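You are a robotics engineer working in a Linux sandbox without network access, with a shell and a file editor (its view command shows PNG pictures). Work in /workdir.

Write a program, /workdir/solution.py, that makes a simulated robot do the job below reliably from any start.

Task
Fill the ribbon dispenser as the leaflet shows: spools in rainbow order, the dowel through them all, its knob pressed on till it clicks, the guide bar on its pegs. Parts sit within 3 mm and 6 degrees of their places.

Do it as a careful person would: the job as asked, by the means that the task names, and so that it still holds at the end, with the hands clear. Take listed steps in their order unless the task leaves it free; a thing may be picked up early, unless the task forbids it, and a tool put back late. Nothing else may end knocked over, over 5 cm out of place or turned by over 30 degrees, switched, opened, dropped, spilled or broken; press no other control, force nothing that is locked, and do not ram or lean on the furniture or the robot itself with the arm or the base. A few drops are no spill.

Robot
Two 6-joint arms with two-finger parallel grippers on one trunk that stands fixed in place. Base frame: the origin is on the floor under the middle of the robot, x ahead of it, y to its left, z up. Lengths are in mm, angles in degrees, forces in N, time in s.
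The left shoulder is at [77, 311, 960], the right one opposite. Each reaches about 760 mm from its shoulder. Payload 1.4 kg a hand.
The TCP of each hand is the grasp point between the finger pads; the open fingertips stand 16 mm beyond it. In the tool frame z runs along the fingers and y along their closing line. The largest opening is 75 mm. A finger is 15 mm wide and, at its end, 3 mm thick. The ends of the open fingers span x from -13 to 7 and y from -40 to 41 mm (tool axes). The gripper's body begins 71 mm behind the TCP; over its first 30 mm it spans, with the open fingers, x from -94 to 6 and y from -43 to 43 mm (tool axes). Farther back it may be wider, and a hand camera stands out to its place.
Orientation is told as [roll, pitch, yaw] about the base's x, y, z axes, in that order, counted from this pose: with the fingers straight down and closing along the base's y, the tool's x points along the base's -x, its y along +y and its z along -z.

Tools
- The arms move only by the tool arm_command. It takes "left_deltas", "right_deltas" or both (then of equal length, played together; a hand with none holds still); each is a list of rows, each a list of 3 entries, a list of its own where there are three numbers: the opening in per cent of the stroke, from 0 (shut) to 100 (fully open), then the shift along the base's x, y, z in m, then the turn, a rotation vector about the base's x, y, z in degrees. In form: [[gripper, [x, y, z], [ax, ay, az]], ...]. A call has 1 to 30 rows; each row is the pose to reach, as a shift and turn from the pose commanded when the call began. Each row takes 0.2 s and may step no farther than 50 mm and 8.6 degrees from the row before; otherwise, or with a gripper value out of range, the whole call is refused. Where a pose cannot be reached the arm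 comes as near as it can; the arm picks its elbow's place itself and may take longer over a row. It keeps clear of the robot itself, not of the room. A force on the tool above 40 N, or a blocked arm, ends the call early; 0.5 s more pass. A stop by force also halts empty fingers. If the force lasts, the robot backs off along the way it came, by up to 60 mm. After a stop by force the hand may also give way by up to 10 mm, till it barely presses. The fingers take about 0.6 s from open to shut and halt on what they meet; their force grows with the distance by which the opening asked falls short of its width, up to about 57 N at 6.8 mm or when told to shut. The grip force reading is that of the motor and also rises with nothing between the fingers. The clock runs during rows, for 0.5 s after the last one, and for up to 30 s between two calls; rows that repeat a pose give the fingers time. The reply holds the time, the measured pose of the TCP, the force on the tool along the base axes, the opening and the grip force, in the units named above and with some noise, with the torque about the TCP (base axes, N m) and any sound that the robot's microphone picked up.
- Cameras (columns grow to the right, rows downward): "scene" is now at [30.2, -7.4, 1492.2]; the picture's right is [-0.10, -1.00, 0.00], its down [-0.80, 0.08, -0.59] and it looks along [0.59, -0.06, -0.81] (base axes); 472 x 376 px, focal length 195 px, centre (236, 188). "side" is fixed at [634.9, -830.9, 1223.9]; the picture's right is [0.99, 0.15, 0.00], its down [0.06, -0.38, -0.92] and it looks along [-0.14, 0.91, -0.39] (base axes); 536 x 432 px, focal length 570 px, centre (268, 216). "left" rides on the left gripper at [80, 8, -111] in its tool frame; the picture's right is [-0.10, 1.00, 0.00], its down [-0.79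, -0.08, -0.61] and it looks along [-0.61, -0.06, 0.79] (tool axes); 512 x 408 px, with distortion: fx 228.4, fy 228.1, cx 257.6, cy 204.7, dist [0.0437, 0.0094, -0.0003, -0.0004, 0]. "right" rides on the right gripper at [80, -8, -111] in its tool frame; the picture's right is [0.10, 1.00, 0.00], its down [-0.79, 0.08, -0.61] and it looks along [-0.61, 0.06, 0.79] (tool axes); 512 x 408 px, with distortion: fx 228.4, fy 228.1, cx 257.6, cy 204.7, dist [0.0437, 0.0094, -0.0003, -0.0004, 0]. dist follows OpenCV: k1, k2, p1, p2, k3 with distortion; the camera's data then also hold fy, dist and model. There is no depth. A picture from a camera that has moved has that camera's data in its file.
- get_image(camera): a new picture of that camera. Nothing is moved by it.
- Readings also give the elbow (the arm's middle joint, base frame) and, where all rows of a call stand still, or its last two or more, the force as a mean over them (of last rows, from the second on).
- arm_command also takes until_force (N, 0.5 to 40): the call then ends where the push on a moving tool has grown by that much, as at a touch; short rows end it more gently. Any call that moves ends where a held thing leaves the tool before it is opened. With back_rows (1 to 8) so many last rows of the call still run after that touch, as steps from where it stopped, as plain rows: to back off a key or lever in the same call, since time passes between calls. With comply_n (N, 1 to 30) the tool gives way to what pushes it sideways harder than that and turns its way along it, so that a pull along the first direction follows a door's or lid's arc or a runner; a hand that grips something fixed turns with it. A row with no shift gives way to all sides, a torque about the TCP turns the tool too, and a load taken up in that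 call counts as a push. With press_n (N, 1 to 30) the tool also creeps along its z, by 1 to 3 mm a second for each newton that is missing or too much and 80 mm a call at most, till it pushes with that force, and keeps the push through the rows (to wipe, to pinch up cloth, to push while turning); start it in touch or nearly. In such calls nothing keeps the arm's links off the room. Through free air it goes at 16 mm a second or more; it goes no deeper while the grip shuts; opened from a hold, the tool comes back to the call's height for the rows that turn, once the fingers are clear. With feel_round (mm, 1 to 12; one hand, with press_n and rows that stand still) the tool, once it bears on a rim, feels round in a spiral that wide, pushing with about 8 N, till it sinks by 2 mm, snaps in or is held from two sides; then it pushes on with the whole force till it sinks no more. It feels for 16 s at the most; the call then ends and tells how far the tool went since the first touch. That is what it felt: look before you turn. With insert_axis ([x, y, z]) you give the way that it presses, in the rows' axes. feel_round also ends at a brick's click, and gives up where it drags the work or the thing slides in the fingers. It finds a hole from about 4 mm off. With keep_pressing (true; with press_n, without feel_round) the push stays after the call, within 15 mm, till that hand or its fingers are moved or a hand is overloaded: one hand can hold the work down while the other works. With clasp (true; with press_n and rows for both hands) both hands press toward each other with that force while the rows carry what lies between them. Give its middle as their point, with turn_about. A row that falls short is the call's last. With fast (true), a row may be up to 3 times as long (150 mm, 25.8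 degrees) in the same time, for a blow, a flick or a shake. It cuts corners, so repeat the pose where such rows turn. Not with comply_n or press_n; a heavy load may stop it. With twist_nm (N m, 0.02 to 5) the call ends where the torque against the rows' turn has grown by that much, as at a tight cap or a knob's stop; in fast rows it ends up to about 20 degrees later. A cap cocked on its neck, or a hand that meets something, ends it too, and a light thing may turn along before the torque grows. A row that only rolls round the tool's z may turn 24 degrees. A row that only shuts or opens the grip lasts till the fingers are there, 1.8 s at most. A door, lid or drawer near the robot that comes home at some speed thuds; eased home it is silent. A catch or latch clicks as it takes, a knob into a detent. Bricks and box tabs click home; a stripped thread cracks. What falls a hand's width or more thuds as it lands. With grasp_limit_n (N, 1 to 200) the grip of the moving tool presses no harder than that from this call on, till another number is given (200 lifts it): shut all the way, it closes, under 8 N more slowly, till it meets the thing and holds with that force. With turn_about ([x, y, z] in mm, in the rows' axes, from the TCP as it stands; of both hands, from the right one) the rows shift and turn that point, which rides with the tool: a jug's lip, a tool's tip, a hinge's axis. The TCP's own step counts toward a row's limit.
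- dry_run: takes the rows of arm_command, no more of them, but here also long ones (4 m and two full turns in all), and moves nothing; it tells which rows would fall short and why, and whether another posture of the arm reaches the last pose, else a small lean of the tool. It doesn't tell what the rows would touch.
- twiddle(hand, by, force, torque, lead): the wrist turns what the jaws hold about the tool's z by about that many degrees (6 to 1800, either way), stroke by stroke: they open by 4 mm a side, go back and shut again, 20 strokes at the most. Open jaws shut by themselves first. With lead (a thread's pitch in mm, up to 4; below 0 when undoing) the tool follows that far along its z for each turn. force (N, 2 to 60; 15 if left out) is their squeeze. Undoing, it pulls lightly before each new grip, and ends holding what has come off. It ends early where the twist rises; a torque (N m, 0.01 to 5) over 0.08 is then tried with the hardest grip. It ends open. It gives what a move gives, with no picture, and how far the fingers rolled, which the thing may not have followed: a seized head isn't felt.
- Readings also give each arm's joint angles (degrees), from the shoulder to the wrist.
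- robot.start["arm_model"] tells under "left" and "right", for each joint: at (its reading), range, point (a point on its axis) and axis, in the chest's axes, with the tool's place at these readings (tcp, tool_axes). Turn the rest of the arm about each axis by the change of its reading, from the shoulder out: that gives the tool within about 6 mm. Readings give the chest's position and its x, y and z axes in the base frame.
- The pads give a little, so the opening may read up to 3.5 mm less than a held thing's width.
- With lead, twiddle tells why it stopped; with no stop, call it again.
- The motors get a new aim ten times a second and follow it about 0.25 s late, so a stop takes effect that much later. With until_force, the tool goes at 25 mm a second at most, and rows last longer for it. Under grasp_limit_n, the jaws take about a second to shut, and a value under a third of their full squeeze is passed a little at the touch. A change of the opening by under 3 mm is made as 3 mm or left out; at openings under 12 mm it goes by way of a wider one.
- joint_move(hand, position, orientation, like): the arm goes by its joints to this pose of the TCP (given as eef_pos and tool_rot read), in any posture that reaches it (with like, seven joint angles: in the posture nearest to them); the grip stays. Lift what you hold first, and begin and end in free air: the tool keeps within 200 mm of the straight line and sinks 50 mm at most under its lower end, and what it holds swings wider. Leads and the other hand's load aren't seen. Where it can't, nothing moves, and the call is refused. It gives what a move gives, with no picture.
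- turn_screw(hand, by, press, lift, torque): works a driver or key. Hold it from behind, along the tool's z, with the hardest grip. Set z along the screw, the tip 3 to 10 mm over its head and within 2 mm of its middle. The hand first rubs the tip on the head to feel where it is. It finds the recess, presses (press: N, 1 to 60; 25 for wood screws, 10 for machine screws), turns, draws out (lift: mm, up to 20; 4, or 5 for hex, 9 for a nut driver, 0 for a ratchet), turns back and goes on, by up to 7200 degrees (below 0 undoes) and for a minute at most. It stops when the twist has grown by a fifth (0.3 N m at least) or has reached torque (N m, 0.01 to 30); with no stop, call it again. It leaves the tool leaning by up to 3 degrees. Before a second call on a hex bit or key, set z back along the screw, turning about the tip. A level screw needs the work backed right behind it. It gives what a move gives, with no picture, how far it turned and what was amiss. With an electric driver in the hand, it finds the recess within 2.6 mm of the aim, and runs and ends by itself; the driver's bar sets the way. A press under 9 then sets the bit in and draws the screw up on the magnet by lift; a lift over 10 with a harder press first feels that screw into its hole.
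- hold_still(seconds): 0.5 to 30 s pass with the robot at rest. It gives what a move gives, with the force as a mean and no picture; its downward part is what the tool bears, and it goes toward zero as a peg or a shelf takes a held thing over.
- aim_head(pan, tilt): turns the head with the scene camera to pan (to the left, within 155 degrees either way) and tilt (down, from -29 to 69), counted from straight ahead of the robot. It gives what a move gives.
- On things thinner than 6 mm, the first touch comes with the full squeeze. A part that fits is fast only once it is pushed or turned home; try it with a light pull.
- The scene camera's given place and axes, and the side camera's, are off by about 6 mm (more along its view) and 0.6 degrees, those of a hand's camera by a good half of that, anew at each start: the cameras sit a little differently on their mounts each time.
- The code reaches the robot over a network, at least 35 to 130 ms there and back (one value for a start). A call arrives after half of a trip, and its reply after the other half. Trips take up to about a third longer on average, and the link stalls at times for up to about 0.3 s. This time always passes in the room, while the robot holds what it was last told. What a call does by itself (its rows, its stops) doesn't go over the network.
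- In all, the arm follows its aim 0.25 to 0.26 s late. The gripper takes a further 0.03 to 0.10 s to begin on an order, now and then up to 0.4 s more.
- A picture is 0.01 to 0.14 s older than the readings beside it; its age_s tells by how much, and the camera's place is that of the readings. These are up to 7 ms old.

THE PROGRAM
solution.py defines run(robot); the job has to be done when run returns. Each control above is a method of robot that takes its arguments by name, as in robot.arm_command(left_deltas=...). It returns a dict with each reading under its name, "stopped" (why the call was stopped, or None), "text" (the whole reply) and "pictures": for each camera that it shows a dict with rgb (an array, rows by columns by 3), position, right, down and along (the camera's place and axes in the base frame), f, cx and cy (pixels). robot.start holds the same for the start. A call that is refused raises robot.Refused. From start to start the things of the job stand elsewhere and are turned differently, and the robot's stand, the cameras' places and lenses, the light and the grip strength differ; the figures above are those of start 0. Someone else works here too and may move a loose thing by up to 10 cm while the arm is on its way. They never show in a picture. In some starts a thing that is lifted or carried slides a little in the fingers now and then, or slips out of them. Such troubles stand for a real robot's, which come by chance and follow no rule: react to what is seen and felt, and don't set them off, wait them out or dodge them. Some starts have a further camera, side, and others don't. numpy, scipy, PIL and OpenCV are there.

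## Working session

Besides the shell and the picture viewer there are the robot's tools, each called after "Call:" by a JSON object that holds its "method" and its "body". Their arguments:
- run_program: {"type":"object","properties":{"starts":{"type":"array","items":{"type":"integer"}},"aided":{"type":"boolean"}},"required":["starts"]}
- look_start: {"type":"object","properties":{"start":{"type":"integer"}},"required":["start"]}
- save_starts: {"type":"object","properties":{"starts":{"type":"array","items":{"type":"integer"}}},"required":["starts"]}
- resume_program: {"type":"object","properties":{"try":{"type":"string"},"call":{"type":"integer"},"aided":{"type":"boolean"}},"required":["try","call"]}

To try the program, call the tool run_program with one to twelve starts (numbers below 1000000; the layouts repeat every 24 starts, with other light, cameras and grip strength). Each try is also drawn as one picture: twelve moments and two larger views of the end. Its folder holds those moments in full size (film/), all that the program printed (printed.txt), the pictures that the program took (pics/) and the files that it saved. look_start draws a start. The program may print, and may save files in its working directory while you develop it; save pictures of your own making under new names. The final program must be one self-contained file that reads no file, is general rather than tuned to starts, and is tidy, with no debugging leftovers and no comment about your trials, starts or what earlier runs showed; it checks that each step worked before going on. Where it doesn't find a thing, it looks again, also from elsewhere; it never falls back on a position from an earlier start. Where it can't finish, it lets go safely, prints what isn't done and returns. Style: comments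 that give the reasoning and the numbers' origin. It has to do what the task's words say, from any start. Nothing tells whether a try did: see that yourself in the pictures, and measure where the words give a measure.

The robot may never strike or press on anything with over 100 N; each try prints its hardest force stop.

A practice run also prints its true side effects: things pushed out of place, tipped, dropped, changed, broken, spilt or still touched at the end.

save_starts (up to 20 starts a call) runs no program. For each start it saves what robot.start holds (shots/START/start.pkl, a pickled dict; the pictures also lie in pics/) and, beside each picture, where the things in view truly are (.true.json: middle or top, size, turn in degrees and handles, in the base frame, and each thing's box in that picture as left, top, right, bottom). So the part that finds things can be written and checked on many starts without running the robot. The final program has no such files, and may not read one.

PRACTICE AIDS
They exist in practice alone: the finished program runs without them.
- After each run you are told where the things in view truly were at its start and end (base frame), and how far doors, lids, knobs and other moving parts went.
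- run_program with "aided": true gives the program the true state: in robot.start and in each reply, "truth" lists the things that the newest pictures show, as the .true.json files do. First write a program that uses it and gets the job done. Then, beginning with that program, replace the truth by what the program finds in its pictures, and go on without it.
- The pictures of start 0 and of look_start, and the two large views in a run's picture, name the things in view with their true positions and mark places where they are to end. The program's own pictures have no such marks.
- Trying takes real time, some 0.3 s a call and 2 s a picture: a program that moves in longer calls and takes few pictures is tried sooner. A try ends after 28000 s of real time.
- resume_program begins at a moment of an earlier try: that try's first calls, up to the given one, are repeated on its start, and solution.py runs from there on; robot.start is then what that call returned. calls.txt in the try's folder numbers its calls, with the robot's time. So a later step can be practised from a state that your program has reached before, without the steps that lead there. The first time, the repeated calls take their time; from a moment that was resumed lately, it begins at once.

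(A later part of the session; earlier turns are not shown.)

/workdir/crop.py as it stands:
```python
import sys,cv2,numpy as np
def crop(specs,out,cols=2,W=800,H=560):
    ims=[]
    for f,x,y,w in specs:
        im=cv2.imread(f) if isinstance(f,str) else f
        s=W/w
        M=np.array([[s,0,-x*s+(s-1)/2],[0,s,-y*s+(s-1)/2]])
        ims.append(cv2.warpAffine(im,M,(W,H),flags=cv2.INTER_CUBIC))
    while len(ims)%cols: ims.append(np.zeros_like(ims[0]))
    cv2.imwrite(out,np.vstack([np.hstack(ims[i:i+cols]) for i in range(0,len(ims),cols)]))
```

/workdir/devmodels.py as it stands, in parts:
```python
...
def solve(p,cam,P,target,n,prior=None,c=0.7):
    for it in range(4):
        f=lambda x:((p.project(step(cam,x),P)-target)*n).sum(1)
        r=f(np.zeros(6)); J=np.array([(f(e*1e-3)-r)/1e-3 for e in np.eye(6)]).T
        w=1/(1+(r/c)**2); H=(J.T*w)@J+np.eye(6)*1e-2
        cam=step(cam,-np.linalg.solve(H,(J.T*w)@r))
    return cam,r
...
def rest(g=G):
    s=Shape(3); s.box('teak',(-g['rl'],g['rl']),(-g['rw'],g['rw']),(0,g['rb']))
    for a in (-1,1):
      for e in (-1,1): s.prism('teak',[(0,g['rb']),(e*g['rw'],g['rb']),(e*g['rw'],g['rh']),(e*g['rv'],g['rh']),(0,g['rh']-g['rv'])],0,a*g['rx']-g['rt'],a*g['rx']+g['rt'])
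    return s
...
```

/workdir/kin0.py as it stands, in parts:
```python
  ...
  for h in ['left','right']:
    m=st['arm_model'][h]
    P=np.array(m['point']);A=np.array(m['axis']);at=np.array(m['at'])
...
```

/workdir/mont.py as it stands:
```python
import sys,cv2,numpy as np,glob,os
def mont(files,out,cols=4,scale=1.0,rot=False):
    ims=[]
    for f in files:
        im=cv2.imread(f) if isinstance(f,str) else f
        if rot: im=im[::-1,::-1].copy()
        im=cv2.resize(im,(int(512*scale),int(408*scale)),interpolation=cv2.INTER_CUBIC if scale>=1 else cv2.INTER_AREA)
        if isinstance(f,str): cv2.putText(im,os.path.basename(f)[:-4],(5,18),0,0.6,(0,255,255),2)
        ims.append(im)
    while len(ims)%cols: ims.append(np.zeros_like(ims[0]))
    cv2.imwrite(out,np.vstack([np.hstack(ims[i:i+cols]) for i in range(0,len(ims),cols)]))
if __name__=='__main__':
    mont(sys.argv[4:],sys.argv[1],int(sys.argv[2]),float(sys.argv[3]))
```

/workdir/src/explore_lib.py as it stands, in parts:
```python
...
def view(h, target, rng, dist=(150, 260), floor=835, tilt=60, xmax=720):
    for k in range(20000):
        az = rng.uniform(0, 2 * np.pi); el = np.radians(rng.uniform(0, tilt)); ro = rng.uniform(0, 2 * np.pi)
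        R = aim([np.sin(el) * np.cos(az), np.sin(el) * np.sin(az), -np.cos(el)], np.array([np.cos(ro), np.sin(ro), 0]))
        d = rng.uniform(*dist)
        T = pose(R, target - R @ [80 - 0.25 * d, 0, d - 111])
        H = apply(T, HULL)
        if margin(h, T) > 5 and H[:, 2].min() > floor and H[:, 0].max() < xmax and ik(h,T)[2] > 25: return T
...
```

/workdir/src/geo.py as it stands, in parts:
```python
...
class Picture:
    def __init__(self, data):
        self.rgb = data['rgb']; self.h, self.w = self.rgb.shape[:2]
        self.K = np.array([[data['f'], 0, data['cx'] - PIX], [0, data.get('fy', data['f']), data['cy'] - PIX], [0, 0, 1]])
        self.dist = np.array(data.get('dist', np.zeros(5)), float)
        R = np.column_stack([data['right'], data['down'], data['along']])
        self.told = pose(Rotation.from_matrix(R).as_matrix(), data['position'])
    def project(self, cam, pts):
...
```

View /workdir/pics/g.png

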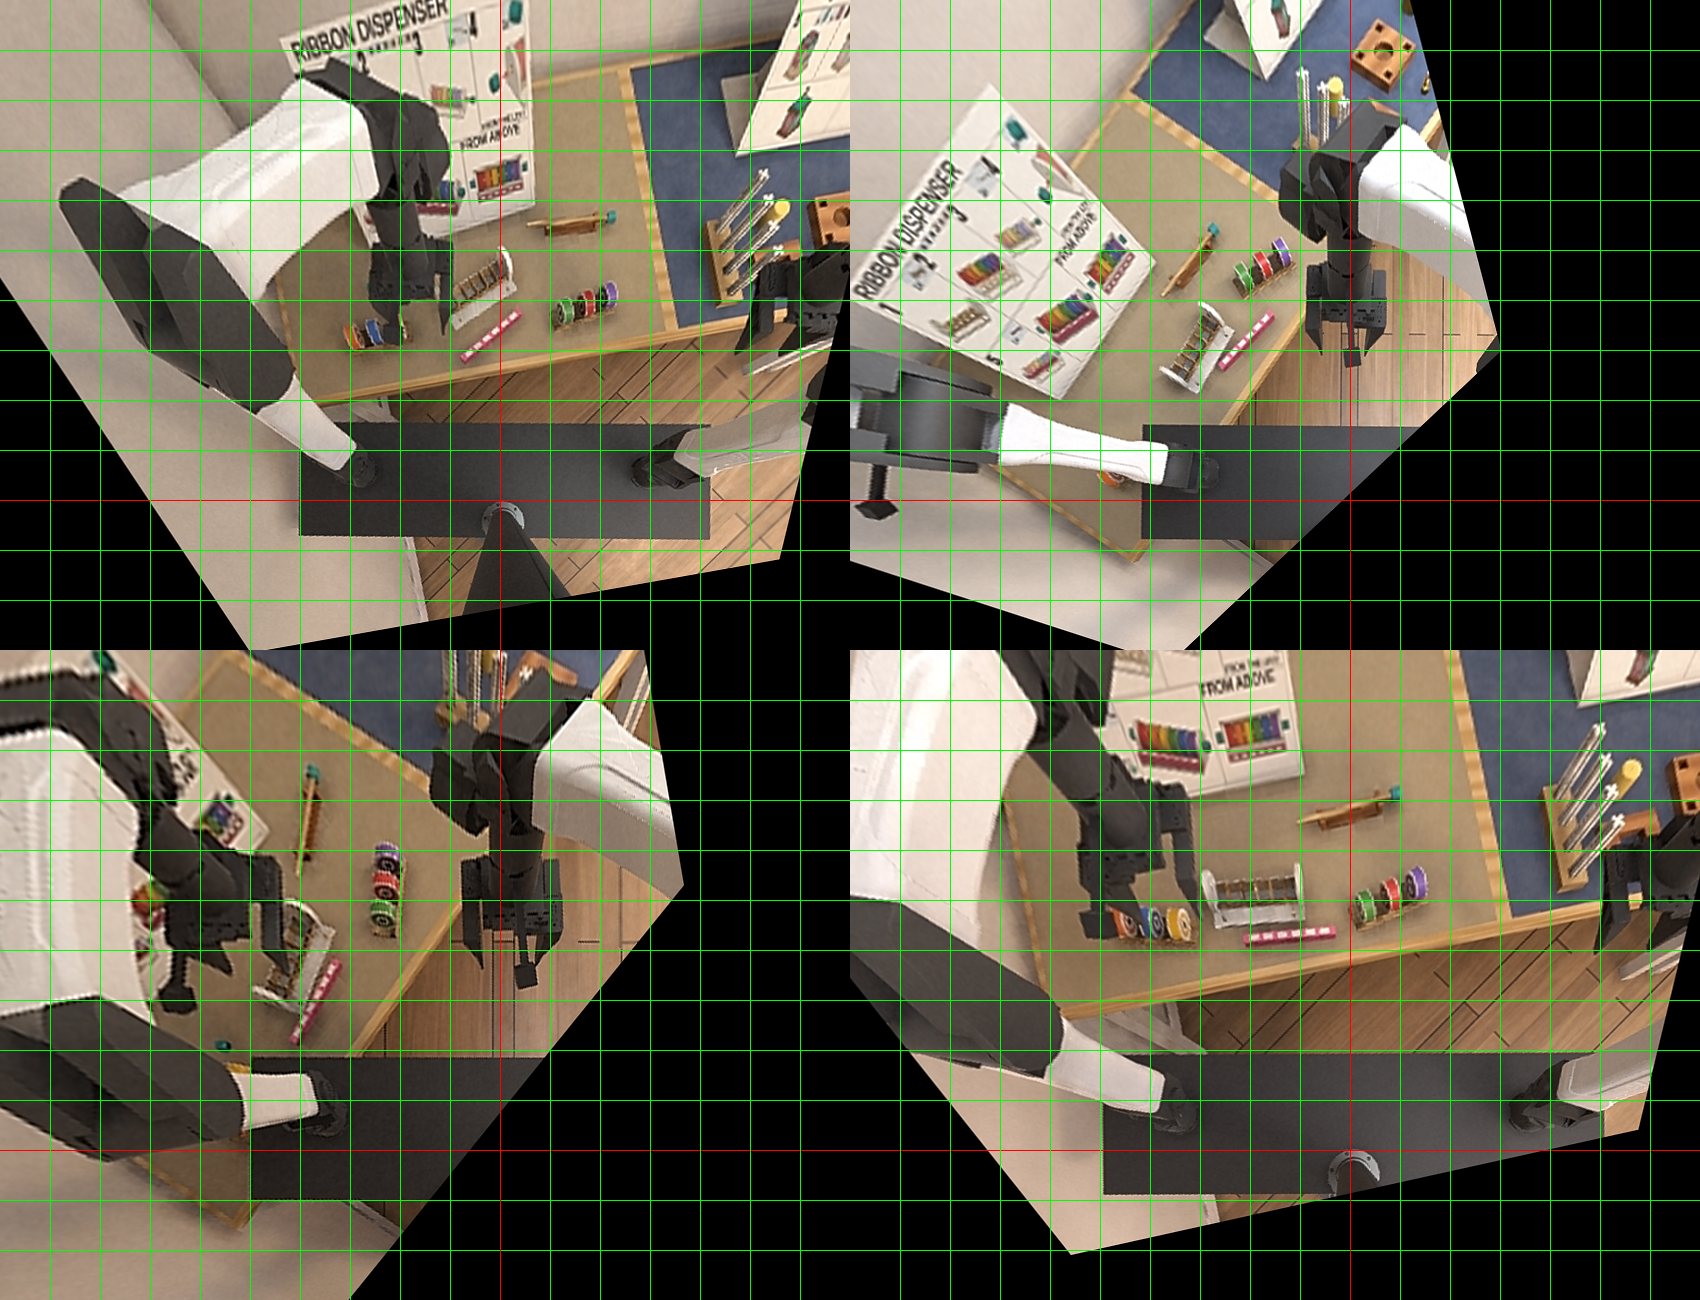

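```bash
mkdir -p /workdir/old /workdir/s; cd /workdir; cat > s/a_base.py <<'E'
"""Fill the ribbon dispenser: six spools, the dowel, its knob and the guide bar.

The arms' readings are off by millimetres and degrees, while the fits are about a millimetre wide.
So the program matches solid models of the parts to the hand cameras' pictures, and one Kalman
filter holds the places of the parts together with the errors of both arms. Every move is planned
in that filter's frame, and every step is looked at before the next begins.

Lengths are in mm and angles in degrees; a pose is a 4 x 4 matrix, and most functions take stacks.
"""
import itertools

import cv2
import numpy as np
from scipy.spatial import ConvexHull
from scipy.spatial.transform import Rotation

X, Y, Z = np.eye(3)
TABLE_Z = 740.0


class Failed(Exception):
    """A step did not work; the message says what was seen or felt."""


# ---------------------------------------------------------------------------------------- poses

def norm(v):
    return np.linalg.norm(v, axis=-1)


def unit(v):
    return np.asarray(v, float) / (norm(v)[..., None] + 1e-12)


def pose(rotation=np.eye(3), place=(0, 0, 0)):
    place = np.asarray(place, float)
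    T = np.zeros(np.broadcast_shapes(rotation.shape[:-2], place.shape[:-1]) + (4, 4))
    T[..., :3, :3], T[..., :3, 3], T[..., 3, 3] = rotation, place, 1
    return T


def shift(place):
    return pose(place=place)


def turn(vector, place=(0, 0, 0)):
    """The pose of a rotation vector."""
    vector = np.asarray(vector, float)
    matrix = Rotation.from_rotvec(vector.reshape(-1, 3), degrees=True).as_matrix()
    return pose(matrix.reshape(vector.shape + (3,)), place)


def turns(axis, angles):
    return turn(np.multiply.outer(np.asarray(angles, float), axis))


def turn_of(T):
    vector = Rotation.from_matrix(T[..., :3, :3].reshape(-1, 3, 3)).as_rotvec(degrees=True)
    return vector.reshape(T.shape[:-2] + (3,))


def twist(six):
    """The pose of six numbers: a shift and a rotation vector."""
    return turn(six[..., 3:], six[..., :3])


def twist_of(T):
    return np.concatenate([T[..., :3, 3], turn_of(T)], -1)


def inv(T):
    back = np.swapaxes(T[..., :3, :3], -1, -2)
    return pose(back, -(back @ T[..., :3, 3:])[..., 0])


def apply(T, points):
    points = np.asarray(points, float)
    if points.ndim == 1:
        return T[..., :3, :3] @ points + T[..., :3, 3]
    return points @ np.swapaxes(T[..., :3, :3], -1, -2) + T[..., None, :3, 3]


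def moved(T, by):
    """T shifted along the axes of the frame that it is given in."""
    return shift(by) @ T


def angle(a, b):
    return np.degrees(np.arccos(np.clip((unit(a) * unit(b)).sum(-1), -1, 1)))


# ----------------------------------------------------------------------------------------- arms
# The chain of robot.start["arm_model"] with all joints at zero, without its idle third joint.

SIDE = {'left': 1.0, 'right': -1.0}
OTHER = {'left': 'right', 'right': 'left'}
FOOT = {hand: np.array([60, 300 * side, 960]) for hand, side in SIDE.items()}
JOINT_POINTS = np.array([[0, 0, 0], [20, 0, 0], [20, 0, 264], [-40, 0, 509], [-40, 0, 583], [-40, 0, 583.0]])
WRIST = np.array([-44, 0, -166.3])  # where the last two axes meet, in the tool frame
LOW = np.array([-148, -88, 16, -88, 2, -118.0])  # below 16 degrees the elbow is stretched straight
HIGH = np.array([173, 118, 175, 88, 178, 118.0])
FINGERS_DOWN = pose(np.diag([-1.0, 1.0, -1.0]))


def joint_axes(hand):
    return np.array([-SIDE[hand] * Z, Y, Y, Y, -SIDE[hand] * X, Y])


def links(hand, q):
    """How far each of the six links has moved from its place at zero."""
    steps = turn(q[..., None] * joint_axes(hand))
    points = FOOT[hand] + JOINT_POINTS
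    steps[..., :3, 3] = points - (steps[..., :3, :3] @ points[..., None])[..., 0]
    return np.stack(list(itertools.accumulate(np.moveaxis(steps, -3, 0), np.matmul)), -3)


def tool_at(hand, q):
    at_zero = turn(SIDE[hand] * 90 * X, FOOT[hand] + JOINT_POINTS[5]) @ shift(-WRIST)
    return links(hand, q)[..., 5, :, :] @ at_zero


def joint_places(hand, moves):
    return (moves[..., :3, :3] @ (FOOT[hand] + JOINT_POINTS)[..., None])[..., 0] + moves[..., :3, 3]


def joints_at(hand, T):
    """The joint angles for a pose, elbow up. Beyond its reach the elbow falls below its range."""
    side, x, z = SIDE[hand], T[..., :3, 0], T[..., :3, 2]
    wrist = apply(T, WRIST) - FOOT[hand]
    out = unit(wrist * [1, 1, 0])
    pitch = np.arctan2((z * out).sum(-1), z[..., 2]) % (2 * np.pi)
    far, high = (wrist * out).sum(-1) - 20 - 74 * np.sin(pitch), wrist[..., 2] - 74 * np.cos(pitch)
    upper, fore, crook, span = 264.0, np.hypot(245, 60), np.arctan2(60, 245), np.hypot(far, high)
    elbow = np.arccos(np.clip((span ** 2 - upper ** 2 - fore ** 2) / (2 * upper * fore), -1, 1))
    shoulder = np.arctan2(far, high) - np.arctan2(fore * np.sin(elbow), upper + fore * np.cos(elbow))
    unrolled = out * np.cos(pitch)[..., None] - Z * np.sin(pitch)[..., None]
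    q = np.degrees(np.stack([
        -side * np.arctan2(out[..., 1], out[..., 0]), shoulder, elbow + crook, pitch - shoulder - elbow - crook,
        np.arccos(np.clip(-side * (z * np.cross(Z, out)).sum(-1), -1, 1)),
        -side * np.arctan2((np.cross(unrolled, x) * z).sum(-1), (unrolled * x).sum(-1))], -1))
    q[..., 2] -= np.maximum(span - upper - fore, 0)
    return q


def leeway(q):
    """Degrees to the nearest joint limit. The elbow's count a third: near the stretch they are worth
    little reach. The wrist's last two axes fall in line at the ends of the fifth joint's range."""
    return (np.minimum(q - LOW, HIGH - q) * [1, 1, 0.33, 1, 0.5, 1]).min(-1)


def joint_loads(hand, q):
    """Gravity's torque on each joint (N m), from rough masses at the elbow, the wrist and the gripper."""
    moves = links(hand, q)
    places = joint_places(hand, moves)
    axes = (moves[..., :3, :3] @ joint_axes(hand)[..., None])[..., 0]
    gripper = apply(moves[..., 5, :, :], FOOT[hand] + JOINT_POINTS[5] + [9, -66 * SIDE[hand], 0])
    loads = 0
    for place, kg, joints in ((places[..., 2, :], 1.3, 2), (places[..., 3, :], 1.15, 3), (gripper, 0.9, 6)):
        moment = np.cross(place[..., None, :] - places, -9.81e-3 * kg * Z)
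        loads = loads + (moment * axes).sum(-1) * (np.arange(6) < joints)
    return loads


E
cat > s/b_shapes.py <<'E'
# --------------------------------------------------------------------------------------- shapes
# A paint is known by its chroma (see chroma()), which shade and highlights change little.

RAINBOW = ['red', 'orange', 'yellow', 'green', 'blue', 'purple']
PAINTS = {'table': (0.098, 0.017), 'white': (0.02, 0.0), 'hole': (0.03, 0.0), 'black': (0.02, 0.0),
          'wood': (0.25, 0.015), 'teak': (0.31, -0.015), 'beech': (0.21, 0.02), 'teal': (-0.28, 0.17),
          'pink': (0.21, -0.18), 'red': (0.43, -0.22), 'orange': (0.42, -0.06), 'yellow': (0.38, 0.10),
          'green': (0.06, 0.26), 'blue': (-0.32, -0.06), 'purple': (-0.11, -0.16)}
PAINT = {name: i for i, name in enumerate(PAINTS)}
CHROMA = np.array(list(PAINTS.values()))


class Solid:
    """A convex body: what lies behind some planes and, if it has a round, within a cylinder."""

    def __init__(self, paint, planes, corners, round_=None):
        self.paint, self.planes, self.round = PAINT[paint], planes, round_
        self.middle = corners.mean(0)
        self.size = norm(corners - self.middle).max()

    def depth(self, eye, rays):
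        """How far each ray goes before it enters; infinite where it misses."""
        slope = rays @ self.planes[:, :3].T
        at = -(self.planes[:, :3] @ eye + self.planes[:, 3]) / np.where(slope == 0, 1e-12, slope)
        enter, leave = np.where(slope < 0, at, -np.inf).max(1), np.where(slope >= 0, at, np.inf).min(1)
        if self.round:
            across, centre, radius = self.round
            start, way = (eye - centre) * across, rays * across
            square = (way ** 2).sum(1) + 1e-12
            nearest = -(way @ start) / square
            half = np.sqrt(np.maximum(nearest ** 2 - (start @ start - radius ** 2) / square, 0))
            enter, leave = np.maximum(enter, nearest - half), np.minimum(leave, nearest + half)
        return np.where((enter < leave) & (enter > 0), enter, np.inf)

    def distance(self, points):
        """Negative inside; beyond a corner it tells less than the true distance, which is the safe side."""
        distance = (points @ self.planes[:, :3].T + self.planes[:, 3]).max(-1)
        if self.round:
            across, centre, radius = self.round
            distance = np.maximum(distance, norm((points - centre) * across) - radius)
        return distance


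class Shape:
    """Solids, and points every 3 mm on the edges that a picture may show."""

    def __init__(self):
        self.solids = []
        self.edges = np.zeros((0, 4, 3))  # point, direction, the normals of the two faces
        self.spines = np.zeros((0, 7))  # point on a cylinder's axis, the axis, the radius
        self.corners = np.zeros((0, 3))

    def hull(self, paint, corners):
        corners = np.array(corners, float)
        hull = ConvexHull(corners)
        self.solids.append(Solid(paint, np.unique(hull.equations.round(6), axis=0), corners))
        self.corners = np.vstack([self.corners, corners])
        for i, k in np.ndindex(hull.neighbors.shape):
            j = hull.neighbors[i, k]
            one, two = hull.equations[[i, j], :3]
            if i < j and one @ two < 0.99:
                a, b = corners[np.delete(hull.simplices[i], k)]
                self.add_edges([(a + (b - a) * t, unit(b - a), one, two) for t in self.spaced(norm(b - a))])
        return self

    def box(self, paint, x, y, z):
        return self.hull(paint, list(itertools.product(x, y, z)))

    def cylinder(self, paint, radius, ends, centre=(0, 0, 0), axis=X):
        centre, across = np.array(centre, float), np.roll(axis, 1)
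        outward = turns(axis, 360 * self.spaced(max(2 * np.pi * radius, 36)))[:, :3, :3] @ across
        low, high = sorted(ends)
        rims = np.vstack([centre + radius * outward + end * axis for end in (low, high)])
        planes = np.array([[*axis, -high - centre @ axis], [*-axis, low + centre @ axis]])
        self.solids.append(Solid(paint, planes, rims, (1 - axis, centre, radius)))
        self.corners = np.vstack([self.corners, rims[::2]])
        for end, face in ((low, -axis), (high, axis)):
            self.add_edges([(centre + radius * out + end * axis, np.cross(axis, out), out, face) for out in outward])
        if high - low > 3:
            spine = [[*centre + (low + (high - low) * t) * axis, *axis, radius] for t in self.spaced(high - low)]
            self.spines = np.vstack([self.spines, spine])
        return self

    def trough(self, paint, half_length, inner, outer, middle, floor):
        """Two rails along x whose slopes run from the inner (y, z) up to the outer one."""
        for side in (-1, 1):
            profile = [inner, outer, (inner[0], floor), (outer[0], floor)]
            self.hull(paint, [(x, middle + side * y, z) for x in (-half_length, half_length) for y, z in profile])
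        return self

    def add_edges(self, edges):
        self.edges = np.concatenate([self.edges, edges])

    @staticmethod
    def spaced(length):
        count = max(1, round(length / 3))
        return (np.arange(count) + 0.5) / count

    def outline(self, eye):
        """Points and directions on the edges that face an eye, and on the cylinders' silhouettes."""
        facing = (self.edges[:, 2:] * unit(eye - self.edges[:, :1])).sum(-1).max(1) > 0.03
        centre, axis, radius = np.split(self.spines, [3, 6], axis=1)
        sight = eye - centre
        sight -= axis * (sight * axis).sum(1, keepdims=True)
        cos = np.minimum(radius / (norm(sight)[:, None] + 1e-9), 1)
        near, aside = centre + radius * cos * unit(sight), radius * np.sqrt(1 - cos ** 2) * np.cross(axis, unit(sight))
        return (np.vstack([self.edges[facing, 0], near + aside, near - aside]),
                np.vstack([self.edges[facing, 1], axis, axis]))

    def distance(self, points, within=40.0):
        """Each point's distance from the shape, or `within` where it is more than that."""
        result = np.full(points.shape[:-1], within)
        near = ((points > self.corners.min(0) - within) & (points < self.corners.max(0) + within)).all(-1)
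        if near.any():
            result[near] = np.min([result[near]] + [solid.distance(points[near]) for solid in self.solids], 0)
        return result


def cast(eye, rays, scene):
    """The depth, paint and owner's name of what each ray meets; scene maps names to (shape, pose)."""
    depth = (TABLE_Z - eye[2]) / np.minimum(rays[:, 2], -1e-3)
    paint, owner = np.zeros(len(rays), int), np.full(len(rays), 'table', object)
    mean = unit(rays.mean(0))
    spread = angle(rays, mean).max()
    for name, (shape, T) in scene.items():
        start, ways = apply(inv(T), eye), rays @ T[:3, :3]
        for solid in shape.solids:
            sight = solid.middle - start
            far = norm(sight)
            if far > solid.size and angle(sight, mean @ T[:3, :3]) > spread + np.degrees(np.arcsin(solid.size / far)):
                continue
            near = np.flatnonzero(far ** 2 - (ways @ sight) ** 2 < solid.size ** 2)
            reached = solid.depth(start, ways[near])
            first = reached < depth[near]
            depth[near[first]], paint[near[first]], owner[near[first]] = reached[first], solid.paint, name
    return depth, paint, owner


# The kit's sizes were measured in close pictures from many sides. The cradle's frame lies on the
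# table under its middle; x runs along the dowel to the viewer's right, y away from the pegs.
# Spools, dowel and knob have their axes along x; the dowel's origin is the middle of its head.
BORE = np.array([0, 11, 37.2])  # the line through the holes of the cradle's two end plates
PLATE = (82, 92)  # inner and outer face of an end plate
DOWEL_TIP = -206.0


def cradle_shape():
    shape = Shape().box('white', (-92, 92), (-45, 45), (0, 8)).trough('wood', 82, (9.9, 9.8), (22.8, 20), 11, 8)
    for side in (-1, 1):
        faces = side * np.array(PLATE)
        shape.box('white', faces, (-19, 41), (8, BORE[2])).cylinder('white', 30, faces, BORE)
        shape.cylinder('hole', 5.35, faces + side * np.array([-0.05, 0.05]), BORE)
        shape.cylinder('wood', 3, (8, 17.7), (70 * side, -35, 0), Z)
    for x in range(-56, 57, 28):
        ridge = [(-2, 8), (2, 8), (2, 26.2), (0, 28.6), (-2, 26.2)]
        shape.hull('wood', [(x + dx, y, z) for y in (-9, 31) for dx, z in ridge])
    return shape


def spool_shape(colour):
    shape = Shape().cylinder(colour, 26, (-9.55, 9.55))
    for side in (-1, 1):
        shape.cylinder('white', 27, (side * 9.55, side * 11.1))
        for layer, (paint, radius) in enumerate([(colour, 20.65), ('white', 12.1), (colour, 7.1)], 1):
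            shape.cylinder(paint, radius, (side * 11.1, side * (11.1 + 0.02 * layer)))
    return shape


def head_shape():
    """The knob and the dowel's head: 22 across, 20 long, with broken edges."""
    return Shape().cylinder('teal', 11, (-9, 9)).cylinder('teal', 10, (-9.9, 9.9))


def bar_shape():
    shape = Shape().box('pink', (-92, 92), (-8, 8), (-10, 10))
    for x in range(-70, 71, 28):
        shape.box('white', (x - 9.1, x + 9.1), (-5.1, 5.1), (9.98, 10.05))
    return shape


def rest_shape():
    """The dowel's rest, in the frame of the dowel that lies on it."""
    shape = Shape().box('teak', (-166, -36), (-16, 16), (-19, -14))
    for x, side in itertools.product((-161, -41), (-1, 1)):
        profile = [(0, -14), (16, -14), (16, 2.6), (8, 2.6), (0, -5.4)]
        shape.hull('teak', [(x + dx, side * y, z) for dx in (-5, 5) for y, z in profile])
    return shape


SHAPES = {'cradle': cradle_shape(), **{colour: spool_shape(colour) for colour in RAINBOW}, 'bar': bar_shape(),
          'dowel': head_shape().cylinder('beech', 4.5, (-194, -9.9)).cylinder('beech', 3.4, (DOWEL_TIP, -194)),
          'knob': head_shape().cylinder('hole', 3.5, (9.9, 9.95))}
# What a part first lies in, in that part's frame: a spool's share of its holder, the dowel's rest.
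HOLDER = Shape().box('wood', (-26, 26), (-26, 26), (-34, -31)).trough('wood', 26, (6.8, -31), (22.4, -16), 0, -32)
BEDS = {**{colour: HOLDER for colour in RAINBOW}, 'dowel': rest_shape()}
PLATFORM = Shape().box('black', (-80, 155), (-415, 415), (850, 900))  # the slab that carries the arms

# Where the leaflet puts each part, in the cradle's frame. A spool lies 0.8 mm below the plates' holes.
HOMES = {**{colour: shift(BORE + [28 * i - 70, 0, -0.8]) for i, colour in enumerate(RAINBOW)},
         'dowel': shift(BORE + 102 * X), 'knob': shift(BORE - 102 * X), 'bar': shift([0, -35, 18])}

# A finger is a wedge. At each z of the tool: its back edge, its front edge (x) and its thickness.
FINGER = np.array([[16, -7, 2, 2.0], [9, -13, 6.5, 3], [0, -19.5, 6.5, 4.5], [-20, -32, 6.5, 9], [-46, -52, 6.5, 21],
                   [-68, -92, 6.5, 21]])
# Its outline as the hand's own camera sees it: x, y beyond the inner face, z.
FINGER_OUTLINE = np.array([[-44.2, 0, -40], [-31.6, 0, -20], [-19.3, 0, 0], [-10.3, 0, 10], [-7, 0.3, 15.6], [2, 1.2, 18.3],
                           [6.5, 1.7, 10], [6.5, 3.2, 0], [6.5, 7.7, -20], [6.5, 19.7, -46]])
STROKE = 75.0


def gripper_shape(opening):
    shape = Shape().box('black', (-94, 8), (-45, 45), (-101, -58)).cylinder('black', 32, (-200, -101), (-44, 0, 0), Z)
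    for side, levels in itertools.product((-1, 1), zip(FINGER, FINGER[1:])):
        shape.hull('black', [(x, side * (opening / 2 + y), z) for z, back, front, thick in levels
                             for x in (back, front) for y in (0, thick)])
    return shape.box('black', (-20, 98), (-22, 22), (-150, -112))


def gripper_balls(opening):
    """Points with radii (the fourth column) that cover the gripper, closest at the fingertips."""
    balls = []
    for z in (16, 12, 8, 3, -3, -10, -18, -27, -37, -47, -57, -66):
        back, front, thick = (np.interp(-z, -FINGER[:, 0], FINGER[:, i]) for i in (1, 2, 3))
        for x in np.linspace(back, front, 4 if z > -30 else 6):
            balls += [(x, side * (opening / 2 + y), z, 0) for side in (-1, 1) for y in (0, thick)]
    balls += [(x, y, -80, 16) for x in (-80, -56, -32, -8) for y in (-30, 0, 30)]
    balls += [(-44, 0, z, 40) for z in (-115, -166)] + [(x, 0, -135, 10) for x in (10, 35, 60)]
    return np.array(balls + [(86, 0, -122, 28)])


E
cat > s/c_picture.py <<'E'
# ------------------------------------------------------------------------------------- pictures

MAT_RGB = np.array([150.0, 136.0, 110.0])  # every picture is balanced so that the table's mat has this colour
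DARK = 62  # on that scale the gripper stays below this brightness, and shaded parts above


def chroma(rgb):
    total = rgb.sum(-1) + 12
    red, green, blue = np.moveaxis(rgb, -1, 0)
    return np.stack([(red - blue) / total, (2 * green - red - blue) / total / 3 ** 0.5], -1)


def sample(image, uv):
    """The image between its pixels. The points are folded into rows, as remap takes no long ones."""
    flat = np.asarray(uv, np.float32).reshape(-1, 2)
    rows = np.vstack([flat, np.zeros((256 - len(flat) % 256, 2), np.float32)]).reshape(-1, 256, 2)
    values = cv2.remap(image, rows, None, cv2.INTER_LINEAR, borderMode=cv2.BORDER_REPLICATE)
    return values.reshape(-1, *image.shape[2:])[:len(flat)].reshape(*uv.shape[:-1], *image.shape[2:])


def steepest(profiles):
    """Where in each row of colours, sampled every half pixel, the change is, counted from its middle."""
    way = unit(profiles[:, -3:].mean(1) - profiles[:, :3].mean(1))
    weight = np.maximum((np.diff(profiles, axis=1) * way[:, None]).sum(-1), 0) ** 2 * [0.3, 0.7, 1, 1, 1, 1, 0.7, 0.3]
    return (weight * (np.arange(8) - 3.5) / 2).sum(1) / (weight.sum(1) + 1e-9)


class Picture:
    """A hand camera's picture. Points and rays are in the camera's frame."""

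    def __init__(self, hand, data):
        self.hand, self.raw = hand, data['rgb'].astype(np.float32)
        self.size = np.array(self.raw.shape[1::-1])
        # The given centre counts from the first pixel's corner, OpenCV from its middle.
        self.matrix = np.array([[data['f'], 0, data['cx'] - 0.5], [0, data.get('fy', data['f']), data['cy'] - 0.5], [0, 0, 1]])
        self.dist = np.array(data.get('dist', np.zeros(5)), float)
        self.balance(np.ones(3), np.zeros(self.raw.shape[:2], bool))

    def project(self, points):
        x, y = np.moveaxis(np.clip(points[..., :2] / np.maximum(points[..., 2:], 1), -3, 3), -1, 0)
        k1, k2, p1, p2, k3 = self.dist
        r2 = x * x + y * y
        grow = 1 + r2 * (k1 + r2 * (k2 + r2 * k3))
        bent = np.stack([x * grow + 2 * p1 * x * y + p2 * (r2 + 2 * x * x), y * grow + p1 * (r2 + 2 * y * y) + 2 * p2 * x * y], -1)
        return bent * np.diag(self.matrix)[:2] + self.matrix[:2, 2]

    def rays(self, uv):
        xy = cv2.undistortPoints(np.array(uv, float).reshape(-1, 1, 2), self.matrix, self.dist).reshape(-1, 2)
        return unit(np.c_[xy, np.ones(len(xy))])

    def grid(self, pitch, low=(0, 0), high=(np.inf, np.inf)):
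        spans = [np.arange(a, b, pitch) for a, b in zip(np.maximum(low, 0), np.minimum(high, self.size))]
        return np.stack(np.meshgrid(*spans), -1)

    def balance(self, gains, hidden):
        """Sets the colours, and marks as blind the gripper, its blurred edge and the black frame."""
        self.rgb = self.raw * gains.astype(np.float32)
        soft = cv2.GaussianBlur(self.rgb, (0, 0), 0.8)
        self.chroma, self.light = chroma(soft), soft.mean(-1)
        blind = hidden.astype(np.uint8)
        blind[:2] = blind[-2:] = blind[:, :2] = blind[:, -2:] = 1
        self.blind = cv2.dilate(blind, np.ones((5, 5))).astype(np.float32)

    def sees(self, points):
        return (sample(self.blind, self.project(points)) == 0) & (points[..., 2] > 40)

    def across(self, points, directions):
        """The pixels of edge points, and the unit vectors across the edges there."""
        uv = self.project(points)
        along = unit(self.project(points + 0.1 * directions) - uv)
        return uv, np.c_[along[:, 1], -along[:, 0]]

    def profiles(self, uv, normal, reach):
        steps = np.arange(-reach - 2, reach + 2.01, 0.5)
        line, along = uv[:, None] + steps[:, None] * normal[:, None], normal[:, None, ::-1] * [1, -1]
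        return steps[4:-4], np.mean([sample(self.rgb, line + aside * along) for aside in (-0.8, 0, 0.8)], 0)

    def best_edges(self, offsets, profiles, score, reach):
        """The best score in each row, with a liking for the near ones; and whether it is an edge at all."""
        best = (np.minimum(score, 1 + 0.1 * score) * np.exp(-0.5 * (offsets / (reach + 0.5)) ** 2)).argmax(1)
        rows = np.arange(len(best))
        found = (score[rows, best] > 0.25) & (best > 0) & (best < len(offsets) - 1)
        return offsets[best] + steepest(profiles[rows[:, None], best[:, None] + np.arange(9)]), found

    def paint_edges(self, uv, normal, before, after, reach):
        """How far along each normal the one paint gives way to the other.

        The search goes by chroma, so that shadows' edges don't count; only holes are told by darkness."""
        offsets, rgb = self.profiles(uv, normal, reach)
        seen = np.concatenate([chroma(rgb), 0.12 * np.log(rgb.mean(-1, keepdims=True) + 10)], -1)
        change = np.c_[CHROMA[after] - CHROMA[before], 0.07 * (1.0 * (before == PAINT['hole']) - (after == PAINT['hole']))]
        size = norm(change)[:, None]
        score = ((seen[:, 6:-2] - seen[:, 2:-6]) * change[:, None]).sum(-1) / size ** 2
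        for paint, near, far in ((before, seen[:, 1:-7], seen[:, :-8]), (after, seen[:, 7:-1], seen[:, 8:])):
            off = norm((near + far)[..., :2] / 2 - CHROMA[paint, None]) / (0.025 + 0.15 * norm(CHROMA[paint, None]) + 0.2 * size)
            score *= np.exp(-0.25 * off ** 2)
        return self.best_edges(offsets, rgb, score, reach)

    def finger_edges(self, uv, normal, reach):
        """How far along each normal the black of a finger ends."""
        offsets, rgb = self.profiles(uv, normal, reach)
        light = np.log(rgb.mean(-1) + 8)
        even = np.abs(light[:, 1:-7] - light[:, :1]) < 0.3
        return self.best_edges(offsets, rgb, 1.5 * (light[:, 6:-2] - light[:, 2:-6]) * even, reach)

    def misfit(self, uv, paint):
        """0 where a pixel has the paint, up to 1 where it has not, and a half where it can't tell."""
        seen = sample(self.chroma, uv)
        off = np.minimum((norm(seen - CHROMA[paint]) / (0.045 + 0.25 * norm(CHROMA[paint] - CHROMA[0]))) ** 2, 1)
        off = np.where((sample(self.light, uv) < DARK) & (norm(seen) < 0.08), np.where(paint == PAINT['hole'], 0, 0.7), off)
        return np.where(sample(self.blind, uv) > 0, 0.5, off)

    def blobs(self, paint):
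        """The middle pixel and the area of each patch of a paint."""
        off = norm(self.chroma - CHROMA[PAINT[paint]])
        mask = (off < 0.4 * norm(CHROMA[PAINT[paint]] - CHROMA[0]) + 0.005) & (self.blind == 0)
        mask &= self.light > (120 if paint == 'white' else 30)
        mask = cv2.morphologyEx(mask.astype(np.uint8), cv2.MORPH_OPEN, np.ones((2, 2)))
        mask = cv2.morphologyEx(mask, cv2.MORPH_CLOSE, np.ones((7, 7)))
        _, _, stats, middles = cv2.connectedComponentsWithStats(mask)
        return middles[1:], stats[1:, cv2.CC_STAT_AREA]


E
cat > s/d_world.py <<'E'
# ---------------------------------------------------------------------------------------- world

# The ways in which a part can lie: a turn from its own frame, its middle's height over the table,
# how unsure that height and its tilt are, and the headings worth trying.
LIES = {'cradle': [((0, 0, 0), 0, 0.05, 0.02, range(0, 360, 30))],
        'spool': [((0, 0, 0), 33, 3, 1.5, range(0, 180, 30)), ((0, 90, 0), 11.1, 2, 3, [0])],
        'bar': [((0, 0, 0), 10, 0.2, 0.2, range(0, 180, 20)), ((90, 0, 0), 8, 0.5, 0.5, range(0, 360, 20))],
        'dowel': [((0, 0, 0), 19, 1.5, 0.5, range(0, 360, 15)), ((0, -2, 0), 11, 1.5, 1, range(0, 360, 15))],
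        'knob': [((0, 90, 0), 10, 0.3, 0.5, [0]), ((0, -90, 0), 10, 0.3, 0.5, [0]), ((0, 0, 0), 11, 0.5, 1, range(0, 360, 45))]}
# The paint that gives a part away, and the least and most of it (mm2) that one view shows.
MARKS = {'cradle': ('white', 1200, 22000), 'bar': ('pink', 600, 7000), 'dowel': ('teal', 120, 900), 'knob': ('teal', 120, 900),
         **{colour: (colour, 250, 3500) for colour in RAINBOW}}
# An arm's errors, with the spread expected of each. The task gives 2 to 6 degrees for the whole arm
# and some 3 mm for a camera, more along its view. Sag is in degrees per N m; the slack of a joint
# follows its last direction ('slack') or its load ('hang'); 'drift' is what is left at one posture.
ARM_ERRORS = {'offset': [2.5] * 6, 'foot': [5, 5, 5, 0.7, 0.7, 0.01], 'sag': [0.01, 0.08, 0.3, 0.6, 1, 1],
              'slack': [0.15, 0.05, 0.08, 0.08, 0.1, 0.1], 'hang': [0.01, 0.01, 0.05, 0.15, 0.15, 0.15],
              'mount': [2, 2, 5, 0.5, 0.5, 0.5], 'drift': [0.08] * 6}


def kind(name):
    return 'spool' if name in RAINBOW else name


def spread(mm, degrees):
    return np.diag(np.r_[np.broadcast_to(mm, 3), np.broadcast_to(degrees, 3)] ** 2.0)


class Sighting:
    """A part's pose in a camera's frame, the information that the picture holds on it (in the part's
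    own axes), the share of its edges that were found, and how many were looked for."""

    def __init__(self, place, information, pull, share, count):
        self.place, self.information, self.pull, self.share, self.count = place, information, pull, share, count


class World:
    """A Kalman filter over both arms' errors and the poses of all parts."""

    def __init__(self, pictures, tools):
        blocks = [(hand, error) for hand in SIDE for error in ARM_ERRORS] + list(SHAPES)
        self.at = {block: slice(6 * i, 6 * i + 6) for i, block in enumerate(blocks)}
        self.x = np.zeros(6 * len(blocks))
        self.P = np.diag(np.r_[np.ravel(list(ARM_ERRORS.values()) * 2), np.zeros(6 * len(SHAPES))] ** 2)
        self.mount = {}
        for hand in SIDE:
            data = pictures[hand]
            axes = Rotation.from_matrix(np.column_stack([data['right'], data['down'], data['along']])).as_matrix()
            self.mount[hand] = inv(tools[hand]) @ pose(axes, data['position'])
        self.q = {hand: joints_at(hand, tools[hand]) for hand in SIDE}
        self.way = {hand: np.zeros(6) for hand in SIDE}  # which way each joint last went, -1 to 1
        self.opening = {hand: STROKE for hand in SIDE}
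        self.gains = {}
        self.parts = {}  # name: (what it rides on: 'table', 'cradle' or a hand, its pose there before corrections)
        self.beds = {}  # name: the pose of its holder or rest, once the part has left it
        self.bedded = set()
        self.grippers = {}
        self.random = np.random.default_rng(0)

    # Where things are.

    def joint_errors(self, hand, q, way, x):
        offset, sag, slack, hang, drift = (x[..., self.at[hand, name]] for name in ('offset', 'sag', 'slack', 'hang', 'drift'))
        loads = joint_loads(hand, q)
        return offset + sag * loads + slack * way + hang * np.tanh(loads / 0.05) + drift

    def foot(self, hand, x):
        return shift(FOOT[hand]) @ twist(x[..., self.at[hand, 'foot']]) @ shift(-FOOT[hand])

    def tool(self, hand, x=None, q=None):
        """Where the tool truly is, now or at the readings q."""
        x, q = self.x if x is None else x, self.q[hand] if q is None else q
        return self.foot(hand, x) @ tool_at(hand, q + self.joint_errors(hand, q, self.way[hand], x))

    def readings_for(self, hand, T, way=0):
        """The joint readings at which the tool truly has the pose T."""
        q = true = joints_at(hand, inv(self.foot(hand, self.x)) @ T)
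        for _ in range(2):
            q = true - self.joint_errors(hand, q, way, self.x)
        return q

    def lens(self, hand, x=None):
        """The camera's pose in the tool's frame."""
        return self.mount[hand] @ twist((self.x if x is None else x)[..., self.at[hand, 'mount']])

    def camera(self, hand, x=None):
        return self.tool(hand, x) @ self.lens(hand, x)

    def pose(self, name, x=None):
        if name == 'table':
            return np.eye(4)
        if name in SIDE:
            return self.tool(name, x)
        carrier, place = self.parts[name]
        return self.pose(carrier, x) @ place @ twist((self.x if x is None else x)[..., self.at[name]])

    def between(self, one, two):
        return inv(self.pose(one)) @ self.pose(two)

    def carrier(self, name):
        return self.parts[name][0] if name in self.parts else None

    def load(self, hand):
        return next((name for name in self.parts if self.carrier(name) == hand), None)

    def gripper(self, hand):
        width = round(self.opening[hand])
        if width not in self.grippers:
            self.grippers[width] = gripper_shape(width)
        return self.grippers[width]

    def scene(self):
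        scene = {name: (SHAPES[name], self.pose(name)) for name in self.parts}
        scene.update({name + ' bed': (BEDS[name], T) for name, T in self.beds.items()})
        scene.update({name + ' bed': (BEDS[name], self.pose(name)) for name in self.bedded})
        scene.update({hand: (self.gripper(hand), self.tool(hand)) for hand in SIDE}, platform=(PLATFORM, np.eye(4)))
        return scene

    # What happens to them.

    def put(self, name, carrier, T, covariance):
        """From now on the part rides on the carrier, and starts from the pose T (base frame)."""
        if name in self.bedded and carrier != 'table':
            self.beds[name] = self.pose(name)
        self.bedded.discard(name)
        at = self.at[name]
        self.x[at], self.P[at], self.P[:, at] = 0, 0, 0
        self.parts[name] = (carrier, inv(self.pose(carrier)) @ T)
        self.add_doubt(name, covariance)

    def add_doubt(self, name, covariance):
        # A round part's turn about its own axis can't be seen and doesn't matter.
        free = np.array([1, 1, 1, name in ('cradle', 'bar'), 1, 1], float)
        self.P[self.at[name], self.at[name]] += covariance * np.outer(free, free)

    def nudge(self, name, mm, degrees):
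        """The part may have moved by so much; on the table it can only slide and spin."""
        if self.carrier(name) == 'table':
            axes = np.kron(np.eye(2), self.pose(name)[:3, :3])
            self.add_doubt(name, axes.T @ spread([mm, mm, 0], [0, 0, degrees]) @ axes)
        else:
            self.add_doubt(name, spread(mm, degrees))

    def forget(self, name):
        del self.parts[name]
        self.bedded.discard(name)

    def arm_moved(self, hand, q, way):
        """What was learnt of the drift fades as the joints go on: half of it in some 10 degrees."""
        at, kept = self.at[hand, 'drift'], np.exp(-norm(q - self.q[hand]) / 30 - np.abs(way - self.way[hand]) / 8)
        self.x[at] *= kept
        self.P[at] *= kept[:, None]
        self.P[:, at] *= kept
        self.P[at, at] += np.diag((1 - kept ** 2) * np.square(ARM_ERRORS['drift']))
        self.q[hand], self.way[hand] = q, way

    # Learning from a picture.

    def in_camera(self, hand, name):
        """A part's pose in the camera's frame, and how the state moves it along its own axes."""
        states = self.x + np.vstack([np.zeros_like(self.x), 1e-4 * np.eye(len(self.x))])
        places = inv(self.camera(hand, states)) @ self.pose(name, states)
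        return places[0], twist_of(inv(places[0]) @ places[1:]).T / 1e-4

    def learn(self, hand, name, sighting):
        """The iterated Kalman update. Returns the new state and covariance, and the surprise (chi square)."""
        before, place = self.x, sighting.place
        # However many edges agree, the model and the lens are only good to this much.
        far, size = norm(place[:3, 3]), np.ptp(SHAPES[name].corners, axis=0).max() if name in SHAPES else 75
        capped = np.linalg.inv(np.eye(6) + sighting.information @ spread(0.1 + 0.0005 * far, (5 + 0.03 * far) / size))
        information, pull = capped @ sighting.information, capped @ sighting.pull
        for _ in range(4):
            now, J = self.in_camera(hand, name)
            off = twist_of(inv(place) @ now) + J @ (before - self.x)
            gain = np.linalg.inv(np.eye(6) + information @ J @ self.P @ J.T)
            force = pull + information @ off
            change = self.P @ J.T @ gain @ force
            settled, self.x = np.abs(before - change - self.x).max() < 0.05, before - change
            if settled:
                break
        surprise = force @ np.linalg.solve(information + 1e-3 * np.eye(6), gain @ force)
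        covariance = self.P - self.P @ J.T @ gain @ information @ J @ self.P
        after, self.x = self.x, before
        return after, (covariance + covariance.T) / 2, surprise

    def fit(self, picture, place, prior, points, targets, normals, width):
        """Moves a pose, within its prior (mean, covariance), till its edge points lie on their targets."""
        mean, stiffness = prior[0], np.linalg.inv(prior[1] + 1e-6 * np.eye(6))
        for last in (False, False, False, True):
            offs = [((picture.project(apply(place, points + d)) - targets) * normals).sum(1) for d in (0, *0.01 * np.eye(3))]
            slope = (np.transpose(offs[1:]) - offs[0][:, None]) / 0.01
            rows = np.c_[slope, np.radians(np.cross(points, slope))]
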